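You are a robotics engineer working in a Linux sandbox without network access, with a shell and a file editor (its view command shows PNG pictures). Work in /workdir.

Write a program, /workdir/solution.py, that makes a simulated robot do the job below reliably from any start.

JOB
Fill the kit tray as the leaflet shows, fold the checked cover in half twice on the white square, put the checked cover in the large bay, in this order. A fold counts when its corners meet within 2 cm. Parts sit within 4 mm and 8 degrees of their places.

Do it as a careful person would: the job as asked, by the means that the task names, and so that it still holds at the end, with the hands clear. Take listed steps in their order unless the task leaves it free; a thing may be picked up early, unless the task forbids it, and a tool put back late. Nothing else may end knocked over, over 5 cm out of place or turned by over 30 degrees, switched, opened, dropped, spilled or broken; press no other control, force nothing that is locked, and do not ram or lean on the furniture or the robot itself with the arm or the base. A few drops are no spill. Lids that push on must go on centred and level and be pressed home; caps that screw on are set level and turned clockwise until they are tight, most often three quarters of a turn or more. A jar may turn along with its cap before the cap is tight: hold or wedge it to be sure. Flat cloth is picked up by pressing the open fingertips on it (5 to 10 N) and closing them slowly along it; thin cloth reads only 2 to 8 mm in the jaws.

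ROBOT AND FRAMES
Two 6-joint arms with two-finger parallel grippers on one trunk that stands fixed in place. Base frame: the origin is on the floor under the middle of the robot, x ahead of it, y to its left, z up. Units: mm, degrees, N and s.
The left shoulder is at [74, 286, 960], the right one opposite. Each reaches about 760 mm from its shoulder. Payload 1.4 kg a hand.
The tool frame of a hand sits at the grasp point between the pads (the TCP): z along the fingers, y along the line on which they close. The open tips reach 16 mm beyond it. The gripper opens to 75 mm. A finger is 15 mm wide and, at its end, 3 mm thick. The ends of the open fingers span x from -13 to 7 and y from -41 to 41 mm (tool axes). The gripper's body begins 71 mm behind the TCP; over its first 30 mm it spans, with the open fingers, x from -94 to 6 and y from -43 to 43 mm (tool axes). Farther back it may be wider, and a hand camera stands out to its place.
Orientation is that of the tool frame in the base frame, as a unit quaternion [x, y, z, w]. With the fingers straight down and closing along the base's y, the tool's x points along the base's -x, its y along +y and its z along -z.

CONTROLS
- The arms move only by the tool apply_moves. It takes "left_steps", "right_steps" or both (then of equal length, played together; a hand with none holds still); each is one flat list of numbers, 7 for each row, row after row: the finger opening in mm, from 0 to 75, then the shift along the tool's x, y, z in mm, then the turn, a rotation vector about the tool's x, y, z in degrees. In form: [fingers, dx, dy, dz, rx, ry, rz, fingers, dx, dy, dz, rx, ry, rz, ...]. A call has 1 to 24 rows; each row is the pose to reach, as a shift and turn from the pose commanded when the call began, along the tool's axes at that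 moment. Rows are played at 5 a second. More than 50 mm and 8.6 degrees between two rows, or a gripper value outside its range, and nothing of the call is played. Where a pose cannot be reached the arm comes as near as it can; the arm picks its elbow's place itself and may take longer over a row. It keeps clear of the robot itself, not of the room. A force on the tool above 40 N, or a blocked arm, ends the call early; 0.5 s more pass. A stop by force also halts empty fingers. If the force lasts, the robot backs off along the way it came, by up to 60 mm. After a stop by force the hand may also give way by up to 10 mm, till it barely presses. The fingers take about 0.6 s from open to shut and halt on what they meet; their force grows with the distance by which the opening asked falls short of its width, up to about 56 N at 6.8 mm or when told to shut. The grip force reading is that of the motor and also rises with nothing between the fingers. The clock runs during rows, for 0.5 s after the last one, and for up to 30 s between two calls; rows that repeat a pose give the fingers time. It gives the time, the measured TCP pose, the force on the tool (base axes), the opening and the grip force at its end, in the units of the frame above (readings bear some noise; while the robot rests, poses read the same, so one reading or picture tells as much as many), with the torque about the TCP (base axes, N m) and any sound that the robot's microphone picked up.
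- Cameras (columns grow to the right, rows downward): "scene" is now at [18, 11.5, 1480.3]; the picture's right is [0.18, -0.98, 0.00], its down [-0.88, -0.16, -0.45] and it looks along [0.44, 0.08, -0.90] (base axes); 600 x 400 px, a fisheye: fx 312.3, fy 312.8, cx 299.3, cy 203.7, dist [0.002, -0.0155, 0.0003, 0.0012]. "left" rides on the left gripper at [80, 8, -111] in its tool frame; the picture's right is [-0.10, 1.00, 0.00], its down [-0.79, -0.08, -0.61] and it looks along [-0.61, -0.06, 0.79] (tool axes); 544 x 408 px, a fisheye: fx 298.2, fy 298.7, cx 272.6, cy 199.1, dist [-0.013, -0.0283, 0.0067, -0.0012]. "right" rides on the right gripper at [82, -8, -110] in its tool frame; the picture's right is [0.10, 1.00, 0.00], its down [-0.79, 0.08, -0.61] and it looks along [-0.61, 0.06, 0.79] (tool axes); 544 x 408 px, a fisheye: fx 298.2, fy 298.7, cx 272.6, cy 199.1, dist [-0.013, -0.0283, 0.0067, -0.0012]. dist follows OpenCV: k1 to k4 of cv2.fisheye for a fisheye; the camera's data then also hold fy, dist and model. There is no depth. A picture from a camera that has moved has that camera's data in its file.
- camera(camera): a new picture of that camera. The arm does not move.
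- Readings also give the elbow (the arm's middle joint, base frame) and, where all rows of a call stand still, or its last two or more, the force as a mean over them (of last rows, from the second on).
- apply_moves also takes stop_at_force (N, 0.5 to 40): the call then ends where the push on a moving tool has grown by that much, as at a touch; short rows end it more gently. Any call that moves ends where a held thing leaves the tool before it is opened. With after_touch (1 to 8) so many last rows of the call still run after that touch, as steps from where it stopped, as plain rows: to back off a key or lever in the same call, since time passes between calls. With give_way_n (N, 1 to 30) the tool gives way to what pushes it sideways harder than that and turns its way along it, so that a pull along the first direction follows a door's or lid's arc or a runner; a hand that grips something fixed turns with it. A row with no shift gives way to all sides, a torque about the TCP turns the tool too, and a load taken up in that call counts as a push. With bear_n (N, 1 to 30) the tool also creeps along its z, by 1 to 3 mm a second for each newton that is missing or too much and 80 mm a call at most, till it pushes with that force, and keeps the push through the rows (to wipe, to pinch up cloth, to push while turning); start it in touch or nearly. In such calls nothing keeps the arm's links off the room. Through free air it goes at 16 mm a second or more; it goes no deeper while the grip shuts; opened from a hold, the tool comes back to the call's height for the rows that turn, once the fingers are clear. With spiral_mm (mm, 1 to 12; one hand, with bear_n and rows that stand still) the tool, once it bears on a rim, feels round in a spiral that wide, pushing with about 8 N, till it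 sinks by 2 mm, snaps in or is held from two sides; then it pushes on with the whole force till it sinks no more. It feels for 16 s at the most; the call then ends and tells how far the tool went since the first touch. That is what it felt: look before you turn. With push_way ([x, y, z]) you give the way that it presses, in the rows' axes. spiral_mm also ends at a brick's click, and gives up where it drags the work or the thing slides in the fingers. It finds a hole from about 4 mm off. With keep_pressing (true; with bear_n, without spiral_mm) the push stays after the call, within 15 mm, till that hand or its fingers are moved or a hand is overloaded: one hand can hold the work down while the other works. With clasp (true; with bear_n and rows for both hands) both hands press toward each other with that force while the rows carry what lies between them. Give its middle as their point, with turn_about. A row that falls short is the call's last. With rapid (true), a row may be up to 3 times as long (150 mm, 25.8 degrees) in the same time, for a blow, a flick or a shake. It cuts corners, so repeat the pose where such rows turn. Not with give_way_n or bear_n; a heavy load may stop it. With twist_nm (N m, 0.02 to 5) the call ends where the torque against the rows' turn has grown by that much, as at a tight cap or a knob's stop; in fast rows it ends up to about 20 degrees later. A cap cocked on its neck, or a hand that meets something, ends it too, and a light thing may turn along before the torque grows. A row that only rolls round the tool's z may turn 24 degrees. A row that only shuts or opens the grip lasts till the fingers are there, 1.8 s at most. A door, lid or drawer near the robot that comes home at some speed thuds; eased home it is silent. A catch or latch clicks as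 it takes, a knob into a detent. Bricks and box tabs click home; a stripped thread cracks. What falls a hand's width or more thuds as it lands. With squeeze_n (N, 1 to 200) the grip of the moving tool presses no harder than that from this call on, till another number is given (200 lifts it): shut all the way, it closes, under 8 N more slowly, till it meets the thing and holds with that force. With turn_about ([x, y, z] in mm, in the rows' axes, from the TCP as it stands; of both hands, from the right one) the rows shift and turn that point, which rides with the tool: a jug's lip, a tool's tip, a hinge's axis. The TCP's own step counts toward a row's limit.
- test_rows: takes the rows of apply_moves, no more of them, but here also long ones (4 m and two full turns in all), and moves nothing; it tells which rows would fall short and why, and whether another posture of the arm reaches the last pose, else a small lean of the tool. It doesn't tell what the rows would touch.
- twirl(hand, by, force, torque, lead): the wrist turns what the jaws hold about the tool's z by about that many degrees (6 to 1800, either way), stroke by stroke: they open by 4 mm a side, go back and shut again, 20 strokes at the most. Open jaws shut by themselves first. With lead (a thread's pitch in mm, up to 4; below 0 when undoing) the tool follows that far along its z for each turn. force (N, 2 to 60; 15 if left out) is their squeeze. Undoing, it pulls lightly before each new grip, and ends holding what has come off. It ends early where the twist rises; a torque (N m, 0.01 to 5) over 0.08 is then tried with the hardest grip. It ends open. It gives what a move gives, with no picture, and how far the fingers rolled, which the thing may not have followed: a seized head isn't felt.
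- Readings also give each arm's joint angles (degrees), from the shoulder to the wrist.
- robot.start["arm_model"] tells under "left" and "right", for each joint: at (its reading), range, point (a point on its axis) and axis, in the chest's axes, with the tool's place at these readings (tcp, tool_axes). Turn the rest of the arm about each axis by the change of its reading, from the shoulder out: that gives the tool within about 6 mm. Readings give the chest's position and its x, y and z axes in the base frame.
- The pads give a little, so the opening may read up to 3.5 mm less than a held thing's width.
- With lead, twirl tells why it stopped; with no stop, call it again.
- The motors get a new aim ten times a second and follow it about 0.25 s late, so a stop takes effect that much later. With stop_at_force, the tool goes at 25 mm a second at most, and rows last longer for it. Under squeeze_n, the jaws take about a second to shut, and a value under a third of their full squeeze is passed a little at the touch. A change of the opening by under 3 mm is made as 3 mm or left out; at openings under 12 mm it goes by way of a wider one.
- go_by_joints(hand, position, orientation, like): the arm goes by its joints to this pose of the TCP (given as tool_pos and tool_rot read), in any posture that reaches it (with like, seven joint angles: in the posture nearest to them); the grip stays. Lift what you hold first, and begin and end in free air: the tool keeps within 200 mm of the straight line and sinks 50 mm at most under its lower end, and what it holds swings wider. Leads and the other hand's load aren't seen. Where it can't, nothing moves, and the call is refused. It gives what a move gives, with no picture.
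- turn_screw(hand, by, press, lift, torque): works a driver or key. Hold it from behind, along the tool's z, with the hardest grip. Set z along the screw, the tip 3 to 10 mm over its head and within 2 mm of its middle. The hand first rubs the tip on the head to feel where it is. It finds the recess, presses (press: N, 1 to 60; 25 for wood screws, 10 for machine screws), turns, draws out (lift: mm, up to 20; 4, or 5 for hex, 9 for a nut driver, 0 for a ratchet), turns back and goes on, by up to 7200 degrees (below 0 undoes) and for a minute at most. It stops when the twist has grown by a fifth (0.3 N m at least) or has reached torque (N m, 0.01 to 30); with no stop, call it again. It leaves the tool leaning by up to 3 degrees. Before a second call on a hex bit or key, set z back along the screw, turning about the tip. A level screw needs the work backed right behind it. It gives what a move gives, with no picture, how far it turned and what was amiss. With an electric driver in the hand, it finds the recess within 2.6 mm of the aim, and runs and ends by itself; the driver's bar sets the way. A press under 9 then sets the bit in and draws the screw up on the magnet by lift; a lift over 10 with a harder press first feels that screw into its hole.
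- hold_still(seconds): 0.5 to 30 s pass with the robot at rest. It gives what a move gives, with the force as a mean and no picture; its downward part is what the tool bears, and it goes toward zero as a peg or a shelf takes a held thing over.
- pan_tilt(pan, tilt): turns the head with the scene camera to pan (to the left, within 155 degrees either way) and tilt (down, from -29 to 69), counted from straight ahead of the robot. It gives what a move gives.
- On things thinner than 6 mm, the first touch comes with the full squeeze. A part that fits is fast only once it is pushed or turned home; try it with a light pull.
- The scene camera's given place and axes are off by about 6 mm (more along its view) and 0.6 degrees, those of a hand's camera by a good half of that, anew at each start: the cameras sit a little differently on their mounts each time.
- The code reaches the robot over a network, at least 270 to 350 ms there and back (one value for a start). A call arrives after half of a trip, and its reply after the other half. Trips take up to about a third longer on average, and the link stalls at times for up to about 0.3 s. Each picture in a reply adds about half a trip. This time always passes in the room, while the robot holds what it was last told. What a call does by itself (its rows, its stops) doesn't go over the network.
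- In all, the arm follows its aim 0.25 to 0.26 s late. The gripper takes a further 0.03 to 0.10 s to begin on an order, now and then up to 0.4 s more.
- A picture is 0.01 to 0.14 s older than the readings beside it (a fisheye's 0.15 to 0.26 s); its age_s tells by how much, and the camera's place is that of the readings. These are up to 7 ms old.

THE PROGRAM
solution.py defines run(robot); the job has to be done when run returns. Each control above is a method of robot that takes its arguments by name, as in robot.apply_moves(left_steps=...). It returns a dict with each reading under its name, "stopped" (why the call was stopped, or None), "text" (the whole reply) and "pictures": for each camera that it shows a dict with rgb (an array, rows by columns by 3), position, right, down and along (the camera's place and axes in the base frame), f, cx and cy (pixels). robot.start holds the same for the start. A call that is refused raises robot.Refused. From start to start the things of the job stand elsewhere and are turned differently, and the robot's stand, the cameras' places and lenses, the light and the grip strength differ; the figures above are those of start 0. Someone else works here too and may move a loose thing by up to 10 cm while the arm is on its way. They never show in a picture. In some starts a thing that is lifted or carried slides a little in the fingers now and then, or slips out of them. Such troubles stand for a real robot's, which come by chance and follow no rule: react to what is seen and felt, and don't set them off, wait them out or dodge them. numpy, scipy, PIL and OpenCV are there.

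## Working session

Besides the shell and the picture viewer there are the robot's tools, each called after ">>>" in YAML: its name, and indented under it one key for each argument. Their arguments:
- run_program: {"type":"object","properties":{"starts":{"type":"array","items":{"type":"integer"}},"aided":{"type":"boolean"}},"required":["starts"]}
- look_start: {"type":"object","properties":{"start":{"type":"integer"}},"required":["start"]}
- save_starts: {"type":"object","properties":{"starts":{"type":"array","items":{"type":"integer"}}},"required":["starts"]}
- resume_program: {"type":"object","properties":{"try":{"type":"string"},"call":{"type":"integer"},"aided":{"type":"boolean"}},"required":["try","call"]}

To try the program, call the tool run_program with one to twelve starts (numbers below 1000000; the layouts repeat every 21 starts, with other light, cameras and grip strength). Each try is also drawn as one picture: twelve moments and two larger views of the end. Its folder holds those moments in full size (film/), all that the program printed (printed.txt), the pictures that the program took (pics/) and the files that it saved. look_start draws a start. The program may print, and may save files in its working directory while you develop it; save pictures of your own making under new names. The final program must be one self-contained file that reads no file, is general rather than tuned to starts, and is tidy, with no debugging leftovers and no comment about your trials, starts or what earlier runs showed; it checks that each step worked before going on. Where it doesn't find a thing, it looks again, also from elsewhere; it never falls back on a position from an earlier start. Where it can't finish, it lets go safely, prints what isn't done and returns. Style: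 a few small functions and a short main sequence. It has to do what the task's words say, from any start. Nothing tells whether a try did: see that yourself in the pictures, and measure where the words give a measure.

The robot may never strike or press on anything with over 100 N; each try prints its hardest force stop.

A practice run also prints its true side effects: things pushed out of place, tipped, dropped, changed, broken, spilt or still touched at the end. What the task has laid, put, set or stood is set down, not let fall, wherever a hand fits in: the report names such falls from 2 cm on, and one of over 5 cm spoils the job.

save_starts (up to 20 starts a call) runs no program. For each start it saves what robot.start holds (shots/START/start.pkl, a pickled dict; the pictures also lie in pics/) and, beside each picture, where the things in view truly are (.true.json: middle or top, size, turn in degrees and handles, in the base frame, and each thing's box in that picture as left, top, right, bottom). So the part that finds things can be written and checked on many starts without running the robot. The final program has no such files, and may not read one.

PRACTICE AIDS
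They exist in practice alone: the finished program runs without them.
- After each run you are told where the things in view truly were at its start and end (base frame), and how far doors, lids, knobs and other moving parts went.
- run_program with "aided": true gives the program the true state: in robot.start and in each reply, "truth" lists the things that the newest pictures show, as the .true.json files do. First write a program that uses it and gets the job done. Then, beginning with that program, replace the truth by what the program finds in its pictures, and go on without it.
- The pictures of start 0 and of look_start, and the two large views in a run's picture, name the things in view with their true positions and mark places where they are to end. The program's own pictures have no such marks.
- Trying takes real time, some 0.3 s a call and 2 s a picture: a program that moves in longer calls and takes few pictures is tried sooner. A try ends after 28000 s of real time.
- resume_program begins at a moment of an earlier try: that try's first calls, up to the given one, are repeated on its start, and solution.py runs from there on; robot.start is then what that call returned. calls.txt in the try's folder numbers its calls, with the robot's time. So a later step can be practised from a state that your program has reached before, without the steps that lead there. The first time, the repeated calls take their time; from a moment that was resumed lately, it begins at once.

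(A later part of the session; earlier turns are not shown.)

>>> run_program:
  starts: [107,108,109,111,112,117,118,119,120,121,123]

```text
start 107: the program ran to its end; ended at 980 s after 449 calls; force stops 0; side effects: none; picture: runs/169_start107/film.png
truly, at the start (base frame, mm): thread spool middle [500.0, -15.0, 768.0], turned 65.0 degrees; thread spool middle [560.0, -70.0, 768.0], turned -77.0 degrees; braid reel middle [584.0, 31.0, 760.0], turned 19.0 degrees; needle tube middle [577.0, 160.0, 769.0], turned 54.0 degrees; button tin middle [470.0, 76.0, 760.0], turned 22.0 degrees; pincushion middle [583.0, -137.0, 763.0], turned 15.0 degrees; checked cover middle [362.0, 318.0, 741.0], its own corners [[232.0, 498.0, 741.0], [184.0, 200.0, 742.0], [483.0, 145.0, 741.0], [531.0, 444.0, 741.0]], 100% lying open; white square top [385.0, 290.0, 740.0], turned -90.0 degrees; large bay top [325.0, -140.0, 745.0], turned -90.0 degrees; kit tray middle [325.0, -75.0, 758.0], turned -90.0 degrees; leaflet middle [738.0, 162.0, 873.0], turned -89.0 degrees
truly, at the end (base frame, mm): thread spool middle [389.0, -9.0, 773.0], turned 84.0 degrees; thread spool middle [389.0, 52.0, 773.0], turned -46.0 degrees; braid reel middle [326.0, 52.0, 765.0], turned -12.0 degrees; needle tube middle [326.0, -9.0, 774.0], turned 14.0 degrees; button tin middle [262.0, 53.0, 765.0], turned -89.0 degrees; pincushion middle [261.0, -10.0, 767.0], turned 55.0 degrees; checked cover middle [327.0, -134.0, 751.0], its own corners [[376.0, -221.0, 748.0], [391.0, -205.0, 746.0], [391.0, -210.0, 747.0], [385.0, -220.0, 747.0]], 25% lying open; white square top [385.0, 290.0, 740.0], turned -90.0 degrees; large bay top [325.0, -140.0, 745.0], turned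 -90.0 degrees

start 108: the program ran to its end; ended at 1101 s after 502 calls; force stops 0; side effects: none; picture: runs/169_start108/film.png
truly, at the start (base frame, mm): thread spool middle [481.0, -314.0, 768.0], turned 117.0 degrees; thread spool middle [351.0, -341.0, 768.0], turned -93.0 degrees; braid reel middle [497.0, -222.0, 760.0], turned -147.0 degrees; needle tube middle [494.0, 17.0, 769.0], turned -82.0 degrees; button tin middle [566.0, -44.0, 760.0], turned 125.0 degrees; pincushion middle [588.0, -196.0, 763.0], turned -35.0 degrees; checked cover middle [403.0, 288.0, 741.0], its own corners [[196.0, 367.0, 741.0], [320.0, 92.0, 742.0], [599.0, 211.0, 741.0], [475.0, 487.0, 741.0]], 100% lying open; white square top [385.0, 240.0, 740.0], turned -90.0 degrees; large bay top [325.0, -190.0, 745.0], turned -90.0 degrees; kit tray middle [325.0, -125.0, 758.0], turned -90.0 degrees
truly, at the end (base frame, mm): thread spool middle [390.0, -59.0, 773.0], turned 167.0 degrees; thread spool middle [389.0, 4.0, 773.0], turned -48.0 degrees; braid reel middle [325.0, 4.0, 765.0], turned -78.0 degrees; needle tube middle [326.0, -59.0, 774.0], turned -112.0 degrees; button tin middle [261.0, 4.0, 765.0], turned -89.0 degrees; pincushion middle [262.0, -58.0, 767.0], turned -85.0 degrees; checked cover middle [321.0, -189.0, 751.0], its own corners [[395.0, -257.0, 750.0], [387.0, -262.0, 746.0], [388.0, -265.0, 747.0], [394.0, -262.0, 748.0]], 27% lying open; white square top [385.0, 240.0, 740.0], turned -90.0 degrees; large bay top [325.0, -190.0, 745.0], turned -90.0 degrees
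Looking again: the hand does not get round the pincushion.

start 109: the program ran to its end; ended at 880 s after 407 calls; force stops 0; side effects: none; picture: runs/169_start109/film.png
truly, at the start (base frame, mm): thread spool middle [523.0, -292.0, 768.0], turned -153.0 degrees; thread spool middle [686.0, 64.0, 768.0], turned -165.0 degrees; braid reel middle [451.0, -308.0, 760.0], turned -159.0 degrees; needle tube middle [566.0, 32.0, 769.0], turned 108.0 degrees; button tin middle [634.0, -149.0, 760.0], turned -76.0 degrees; pincushion middle [674.0, -22.0, 763.0], turned -1.0 degrees; checked cover middle [513.0, 308.0, 741.0], its own corners [[335.0, 440.0, 741.0], [380.0, 141.0, 742.0], [681.0, 181.0, 741.0], [636.0, 480.0, 741.0]], 100% lying open; white square top [485.0, 290.0, 740.0], turned -90.0 degrees; large bay top [425.0, -140.0, 745.0], turned -90.0 degrees; kit tray middle [425.0, -75.0, 758.0], turned -90.0 degrees
truly, at the end (base frame, mm): thread spool middle [489.0, -9.0, 773.0], turned -113.0 degrees; thread spool middle [490.0, 53.0, 773.0], turned 140.0 degrees; braid reel middle [426.0, 53.0, 765.0], turned -89.0 degrees; needle tube middle [425.0, -8.0, 774.0], turned 97.0 degrees; button tin middle [634.0, -149.0, 760.0], turned -76.0 degrees; pincushion middle [712.0, -11.0, 763.0], turned -2.0 degrees; checked cover middle [513.0, 308.0, 741.0], its own corners [[335.0, 440.0, 741.0], [380.0, 141.0, 742.0], [681.0, 181.0, 741.0], [636.0, 480.0, 741.0]], 100% lying open; white square top [485.0, 290.0, 740.0], turned -90.0 degrees; large bay top [425.0, -140.0, 745.0], turned -90.0 degrees
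Looking again: the pincushion is out of reach.
Looking again: the pincushion is out of reach.
Looking again: the pincushion is out of reach.
Stopped: the pincushion is out of reach. Not done: fill the tray, fold the cover, lay the cover in the bay.

start 111: the program ran to its end; ended at 999 s after 451 calls; force stops 0; side effects: none; picture: runs/169_start111/film.png
truly, at the start (base frame, mm): thread spool middle [559.0, -211.0, 768.0], turned 42.0 degrees; thread spool middle [596.0, -299.0, 768.0], turned 110.0 degrees; braid reel middle [437.0, -420.0, 760.0], turned 155.0 degrees; needle tube middle [599.0, -129.0, 769.0], turned -178.0 degrees; button tin middle [521.0, -84.0, 760.0], turned 73.0 degrees; pincushion middle [697.0, -375.0, 763.0], turned 1.0 degrees; checked cover middle [417.0, 197.0, 741.0], its own corners [[264.0, 358.0, 741.0], [257.0, 56.0, 742.0], [560.0, 42.0, 741.0], [568.0, 345.0, 741.0]], 100% lying open; white square top [435.0, 190.0, 740.0], turned -90.0 degrees; large bay top [375.0, -240.0, 745.0], turned -90.0 degrees; kit tray middle [375.0, -175.0, 758.0], turned -90.0 degrees
truly, at the end (base frame, mm): thread spool middle [440.0, -109.0, 773.0], turned 72.0 degrees; thread spool middle [440.0, -47.0, 773.0], turned 149.0 degrees; braid reel middle [376.0, -47.0, 765.0], turned -115.0 degrees; needle tube middle [376.0, -108.0, 774.0], turned -168.0 degrees; button tin middle [311.0, -47.0, 765.0], turned -91.0 degrees; pincushion middle [312.0, -108.0, 767.0], turned 50.0 degrees; checked cover middle [366.0, -229.0, 751.0], its own corners [[439.0, -298.0, 746.0], [427.0, -314.0, 746.0], [426.0, -316.0, 747.0], [413.0, -306.0, 749.0]], 28% lying open; white square top [435.0, 190.0, 740.0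], turned -90.0 degrees; large bay top [375.0, -240.0, 745.0], turned -90.0 degrees; fabric roll middle [380.0, 955.0, 775.0], turned -90.0 degrees

start 112: the program ran to its end; ended at 841 s after 382 calls; force stops 0; side effects: none; picture: runs/169_start112/film.png
truly, at the start (base frame, mm): thread spool middle [545.0, -240.0, 768.0], turned 30.0 degrees; thread spool middle [466.0, -67.0, 768.0], turned -92.0 degrees; braid reel middle [522.0, -318.0, 760.0], turned -162.0 degrees; needle tube middle [520.0, -160.0, 769.0], turned -40.0 degrees; button tin middle [519.0, 18.0, 760.0], turned -72.0 degrees; pincushion middle [534.0, -73.0, 763.0], turned 84.0 degrees; checked cover middle [419.0, 254.0, 741.0], its own corners [[271.0, 419.0, 741.0], [255.0, 118.0, 742.0], [557.0, 95.0, 741.0], [574.0, 397.0, 741.0]], 100% lying open; white square top [385.0, 240.0, 740.0], turned -90.0 degrees; large bay top [325.0, -190.0, 745.0], turned -90.0 degrees; kit tray middle [325.0, -125.0, 758.0], turned -90.0 degrees; leaflet middle [742.0, 52.0, 873.0], turned -91.0 degrees
truly, at the end (base frame, mm): thread spool middle [389.0, -58.0, 773.0], turned 60.0 degrees; thread spool middle [390.0, 3.0, 773.0], turned -63.0 degrees; braid reel middle [326.0, 3.0, 765.0], turned -71.0 degrees; needle tube middle [325.0, -58.0, 774.0], turned -9.0 degrees; button tin middle [487.0, -85.0, 762.0], turned 81.0 degrees; pincushion middle [261.0, -60.0, 767.0], turned 114.0 degrees; checked cover middle [419.0, 254.0, 741.0], its own corners [[271.0, 419.0, 741.0], [255.0, 118.0, 742.0], [557.0, 95.0, 741.0], [574.0, 397.0, 741.0]], 100% lying open; white square top [385.0, 240.0, 740.0], turned -90.0 degrees; large bay top [325.0, -190.0, 745.0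], turned -90.0 degrees
Looking again: the button tin is not in the hand.
Looking again: the fallen button tin is out of reach.
Looking again: the button tin is not where it was.
Looking again: the button tin is not where it was.
Looking again: the button tin is not where it was.
Stopped: the button tin is not where it was. Not done: fill the tray, fold the cover, lay the cover in the bay.

start 117: the program ran to its end; ended at 906 s after 410 calls; force stops 0; side effects: none; picture: runs/169_start117/film.png
truly, at the start (base frame, mm): thread spool middle [482.0, -73.0, 768.0], turned -90.0 degrees; thread spool middle [503.0, -225.0, 768.0], turned 7.0 degrees; braid reel middle [632.0, -142.0, 760.0], turned -75.0 degrees; needle tube middle [544.0, -22.0, 769.0], turned -77.0 degrees; button tin middle [561.0, 100.0, 760.0], turned -158.0 degrees; pincushion middle [397.0, -339.0, 763.0], turned 174.0 degrees; checked cover middle [375.0, 312.0, 741.0], its own corners [[264.0, 503.0, 741.0], [188.0, 211.0, 742.0], [480.0, 128.0, 741.0], [556.0, 421.0, 741.0]], 100% lying open; white square top [385.0, 290.0, 740.0], turned -90.0 degrees; large bay top [325.0, -140.0, 745.0], turned -90.0 degrees; kit tray middle [325.0, -75.0, 758.0], turned -90.0 degrees; leaflet middle [739.0, 141.0, 873.0], turned -89.0 degrees
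truly, at the end (base frame, mm): thread spool middle [389.0, -9.0, 773.0], turned -69.0 degrees; thread spool middle [389.0, 54.0, 773.0], turned 47.0 degrees; braid reel middle [325.0, 53.0, 765.0], turned -36.0 degrees; needle tube middle [325.0, -10.0, 774.0], turned -57.0 degrees; button tin middle [260.0, 54.0, 765.0], turned -89.0 degrees; pincushion middle [261.0, -10.0, 767.0], turned -77.0 degrees; checked cover middle [325.0, -138.0, 752.0], its own corners [[380.0, -219.0, 750.0], [391.0, -207.0, 746.0], [382.0, -215.0, 747.0], [383.0, -221.0, 748.0]], 26% lying open; white square top [385.0, 290.0, 740.0], turned -90.0 degrees; large bay top [325.0, -140.0, 745.0], turned -90.0 degrees

start 118: the program ran to its end; ended at 925 s after 428 calls; force stops 0; side effects: none; picture: runs/169_start118/film.png
truly, at the start (base frame, mm): thread spool middle [576.0, -208.0, 768.0], turned 178.0 degrees; thread spool middle [577.0, -469.0, 768.0], turned 55.0 degrees; braid reel middle [551.0, -365.0, 760.0], turned -5.0 degrees; needle tube middle [566.0, -61.0, 769.0], turned 155.0 degrees; button tin middle [493.0, -71.0, 760.0], turned -162.0 degrees; pincushion middle [519.0, -291.0, 763.0], turned -70.0 degrees; checked cover middle [400.0, 197.0, 741.0], its own corners [[204.0, 300.0, 741.0], [294.0, 12.0, 742.0], [586.0, 97.0, 741.0], [495.0, 386.0, 741.0]], 100% lying open; white square top [385.0, 140.0, 740.0], turned -90.0 degrees; large bay top [325.0, -290.0, 745.0], turned -90.0 degrees; kit tray middle [325.0, -225.0, 758.0], turned -90.0 degrees; leaflet middle [726.0, -28.0, 873.0], turned -90.0 degrees
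truly, at the end (base frame, mm): thread spool middle [389.0, -159.0, 773.0], turned -162.0 degrees; thread spool middle [390.0, -97.0, 773.0], turned 106.0 degrees; braid reel middle [326.0, -97.0, 765.0], turned 85.0 degrees; needle tube middle [325.0, -159.0, 774.0], turned 154.0 degrees; button tin middle [262.0, -96.0, 765.0], turned -90.0 degrees; pincushion middle [262.0, -159.0, 767.0], turned -31.0 degrees; checked cover middle [319.0, -297.0, 751.0], its own corners [[386.0, -370.0, 750.0], [391.0, -365.0, 746.0], [389.0, -369.0, 746.0], [388.0, -371.0, 748.0]], 26% lying open; white square top [385.0, 140.0, 740.0], turned -90.0 degrees; large bay top [325.0, -290.0, 745.0], turned -90.0 degrees; fabric roll middle [330.0, 905.0, 775.0], turned -90.0 degrees; fabric roll middle [405.0, 905.0, 775.0], turned -90.0 degrees; fabric roll middle [480.0, 905.0, 775.0], turned -90.0 degrees

start 119: the program ran to its end; ended at 970 s after 436 calls; force stops 0; side effects: none; picture: runs/169_start119/film.png
truly, at the start (base frame, mm): thread spool middle [512.0, -164.0, 768.0], turned 8.0 degrees; thread spool middle [484.0, -247.0, 768.0], turned -179.0 degrees; braid reel middle [485.0, -346.0, 760.0], turned 19.0 degrees; needle tube middle [562.0, 44.0, 769.0], turned 70.0 degrees; button tin middle [489.0, -38.0, 760.0], turned 89.0 degrees; pincushion middle [632.0, -165.0, 763.0], turned -41.0 degrees; checked cover middle [362.0, 239.0, 741.0], its own corners [[199.0, 389.0, 741.0], [212.0, 87.0, 742.0], [516.0, 95.0, 741.0], [502.0, 397.0, 741.0]], 100% lying open; white square top [385.0, 240.0, 740.0], turned -90.0 degrees; large bay top [325.0, -190.0, 745.0], turned -90.0 degrees; kit tray middle [325.0, -125.0, 758.0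], turned -90.0 degrees; leaflet middle [737.0, 99.0, 873.0], turned -93.0 degrees
truly, at the end (base frame, mm): thread spool middle [390.0, -59.0, 773.0], turned 48.0 degrees; thread spool middle [389.0, 3.0, 773.0], turned -139.0 degrees; braid reel middle [326.0, 4.0, 765.0], turned 109.0 degrees; needle tube middle [324.0, -59.0, 774.0], turned 51.0 degrees; button tin middle [261.0, 4.0, 765.0], turned -92.0 degrees; pincushion middle [261.0, -60.0, 767.0], turned 8.0 degrees; checked cover middle [316.0, -184.0, 751.0], its own corners [[353.0, -265.0, 757.0], [387.0, -251.0, 746.0], [382.0, -269.0, 746.0], [382.0, -265.0, 748.0]], 29% lying open; white square top [385.0, 240.0, 740.0], turned -90.0 degrees; large bay top [325.0, -190.0, 745.0], turned -90.0 degrees
Looking again: not all layers of the cover came up.

start 120: the program ran to its end; ended at 1060 s after 484 calls; force stops 1, the hardest at 40 N; side effects: none; picture: runs/169_start120/film.png
truly, at the start (base frame, mm): thread spool middle [575.0, 6.0, 768.0], turned -128.0 degrees; thread spool middle [543.0, -182.0, 768.0], turned -87.0 degrees; braid reel middle [477.0, -296.0, 760.0], turned 78.0 degrees; needle tube middle [478.0, -146.0, 769.0], turned -86.0 degrees; button tin middle [474.0, 31.0, 760.0], turned 103.0 degrees; pincushion middle [560.0, -336.0, 763.0], turned -59.0 degrees; checked cover middle [420.0, 261.0, 741.0], its own corners [[296.0, 445.0, 741.0], [239.0, 148.0, 742.0], [535.0, 85.0, 741.0], [593.0, 382.0, 741.0]], 100% lying open; white square top [385.0, 240.0, 740.0], turned -90.0 degrees; large bay top [325.0, -190.0, 745.0], turned -90.0 degrees; kit tray middle [325.0, -125.0, 758.0], turned -90.0 degrees; leaflet middle [729.0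, 125.0, 873.0], turned -90.0 degrees
truly, at the end (base frame, mm): thread spool middle [389.0, -53.0, 773.0], turned -162.0 degrees; thread spool middle [390.0, 9.0, 773.0], turned -48.0 degrees; braid reel middle [326.0, 9.0, 765.0], turned 156.0 degrees; needle tube middle [325.0, -53.0, 774.0], turned -65.0 degrees; button tin middle [260.0, 9.0, 765.0], turned -90.0 degrees; pincushion middle [261.0, -53.0, 767.0], turned -19.0 degrees; checked cover middle [323.0, -183.0, 757.0], its own corners [[383.0, -252.0, 750.0], [387.0, -250.0, 746.0], [379.0, -258.0, 747.0], [385.0, -255.0, 748.0]], 23% lying open; white square top [385.0, 240.0, 740.0], turned -90.0 degrees; large bay top [325.0, -184.0, 745.0], turned -90.0 degrees

start 121: the program ran to its end; ended at 990 s after 436 calls; force stops 0; side effects: none; picture: runs/169_start121/film.png
truly, at the start (base frame, mm): thread spool middle [468.0, -37.0, 768.0], turned -177.0 degrees; thread spool middle [509.0, -231.0, 768.0], turned 2.0 degrees; braid reel middle [520.0, -125.0, 760.0], turned 38.0 degrees; needle tube middle [456.0, -121.0, 769.0], turned -6.0 degrees; button tin middle [607.0, -194.0, 760.0], turned -27.0 degrees; pincushion middle [562.0, -27.0, 763.0], turned -43.0 degrees; checked cover middle [371.0, 209.0, 741.0], its own corners [[185.0, 329.0, 741.0], [249.0, 34.0, 742.0], [547.0, 93.0, 741.0], [482.0, 389.0, 741.0]], 100% lying open; white square top [385.0, 190.0, 740.0], turned -90.0 degrees; large bay top [325.0, -240.0, 745.0], turned -90.0 degrees; kit tray middle [325.0, -175.0, 758.0], turned -90.0 degrees
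truly, at the end (base frame, mm): thread spool middle [389.0, -108.0, 773.0], turned 175.0 degrees; thread spool middle [388.0, -47.0, 773.0], turned 32.0 degrees; braid reel middle [325.0, -47.0, 765.0], turned 88.0 degrees; needle tube middle [325.0, -109.0, 774.0], turned 22.0 degrees; button tin middle [262.0, -46.0, 765.0], turned -89.0 degrees; pincushion middle [261.0, -110.0, 767.0], turned -14.0 degrees; checked cover middle [328.0, -235.0, 754.0], its own corners [[390.0, -311.0, 750.0], [386.0, -314.0, 746.0], [389.0, -317.0, 747.0], [391.0, -313.0, 748.0]], 24% lying open; white square top [385.0, 190.0, 740.0], turned -90.0 degrees; large bay top [325.0, -240.0, 745.0], turned -90.0 degrees; fabric roll middle [405.0, 955.0, 775.0], turned -90.0 degrees

start 123: the program ran to its end; ended at 604 s after 274 calls; force stops 0; side effects: none; picture: runs/169_start123/film.png
truly, at the start (base frame, mm): thread spool middle [492.0, -81.0, 768.0], turned -149.0 degrees; thread spool middle [416.0, -393.0, 768.0], turned -9.0 degrees; braid reel middle [519.0, -397.0, 760.0], turned 139.0 degrees; needle tube middle [565.0, -177.0, 769.0], turned -17.0 degrees; button tin middle [507.0, -241.0, 760.0], turned -75.0 degrees; pincushion middle [735.0, -129.0, 763.0], turned -29.0 degrees; checked cover middle [409.0, 201.0, 741.0], its own corners [[212.0, 303.0, 741.0], [304.0, 16.0, 742.0], [595.0, 102.0, 741.0], [503.0, 390.0, 741.0]], 100% lying open; white square top [385.0, 190.0, 740.0], turned -90.0 degrees; large bay top [325.0, -240.0, 745.0], turned -90.0 degrees; kit tray middle [325.0, -175.0, 758.0], turned -90.0 degrees; leaflet middle [708.0, 149.0, 873.0], turned -80.0 degrees
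truly, at the end (base frame, mm): thread spool middle [390.0, -109.0, 773.0], turned -159.0 degrees; thread spool middle [390.0, -47.0, 773.0], turned 52.0 degrees; braid reel middle [326.0, -47.0, 765.0], turned -131.0 degrees; needle tube middle [325.0, -109.0, 774.0], turned 13.0 degrees; button tin middle [507.0, -241.0, 760.0], turned -75.0 degrees; pincushion middle [735.0, -129.0, 763.0], turned -29.0 degrees; checked cover middle [409.0, 201.0, 741.0], its own corners [[212.0, 303.0, 741.0], [304.0, 16.0, 742.0], [595.0, 102.0, 741.0], [503.0, 390.0, 741.0]], 100% lying open; white square top [385.0, 190.0, 740.0], turned -90.0 degrees; large bay top [325.0, -240.0, 745.0], turned -90.0 degrees; fabric roll middle [330.0, 955.0, 775.0], turned -90.0 degrees; fabric roll middle [405.0, 955.0, 775.0], turned -90.0 degrees
Looking again: the pincushion is not where it was.
Looking again: the pincushion is out of reach.
Looking again: the pincushion is out of reach.
Looking again: the pincushion is out of reach.
Stopped: the pincushion is out of reach. Not done: fill the tray, fold the cover, lay the cover in the bay.
```

```bash
cd /workdir && cmp solution.py bak/solution_169.py && echo same_as_tested && python3 -m py_compile solution.py && echo compiles && wc -l solution.py && (grep -nE "truth|open\(|imread|imwrite|np\.load|pickle" solution.py | head -20; true)
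```

```text
same_as_tested
compiles
1942 solution.py
```

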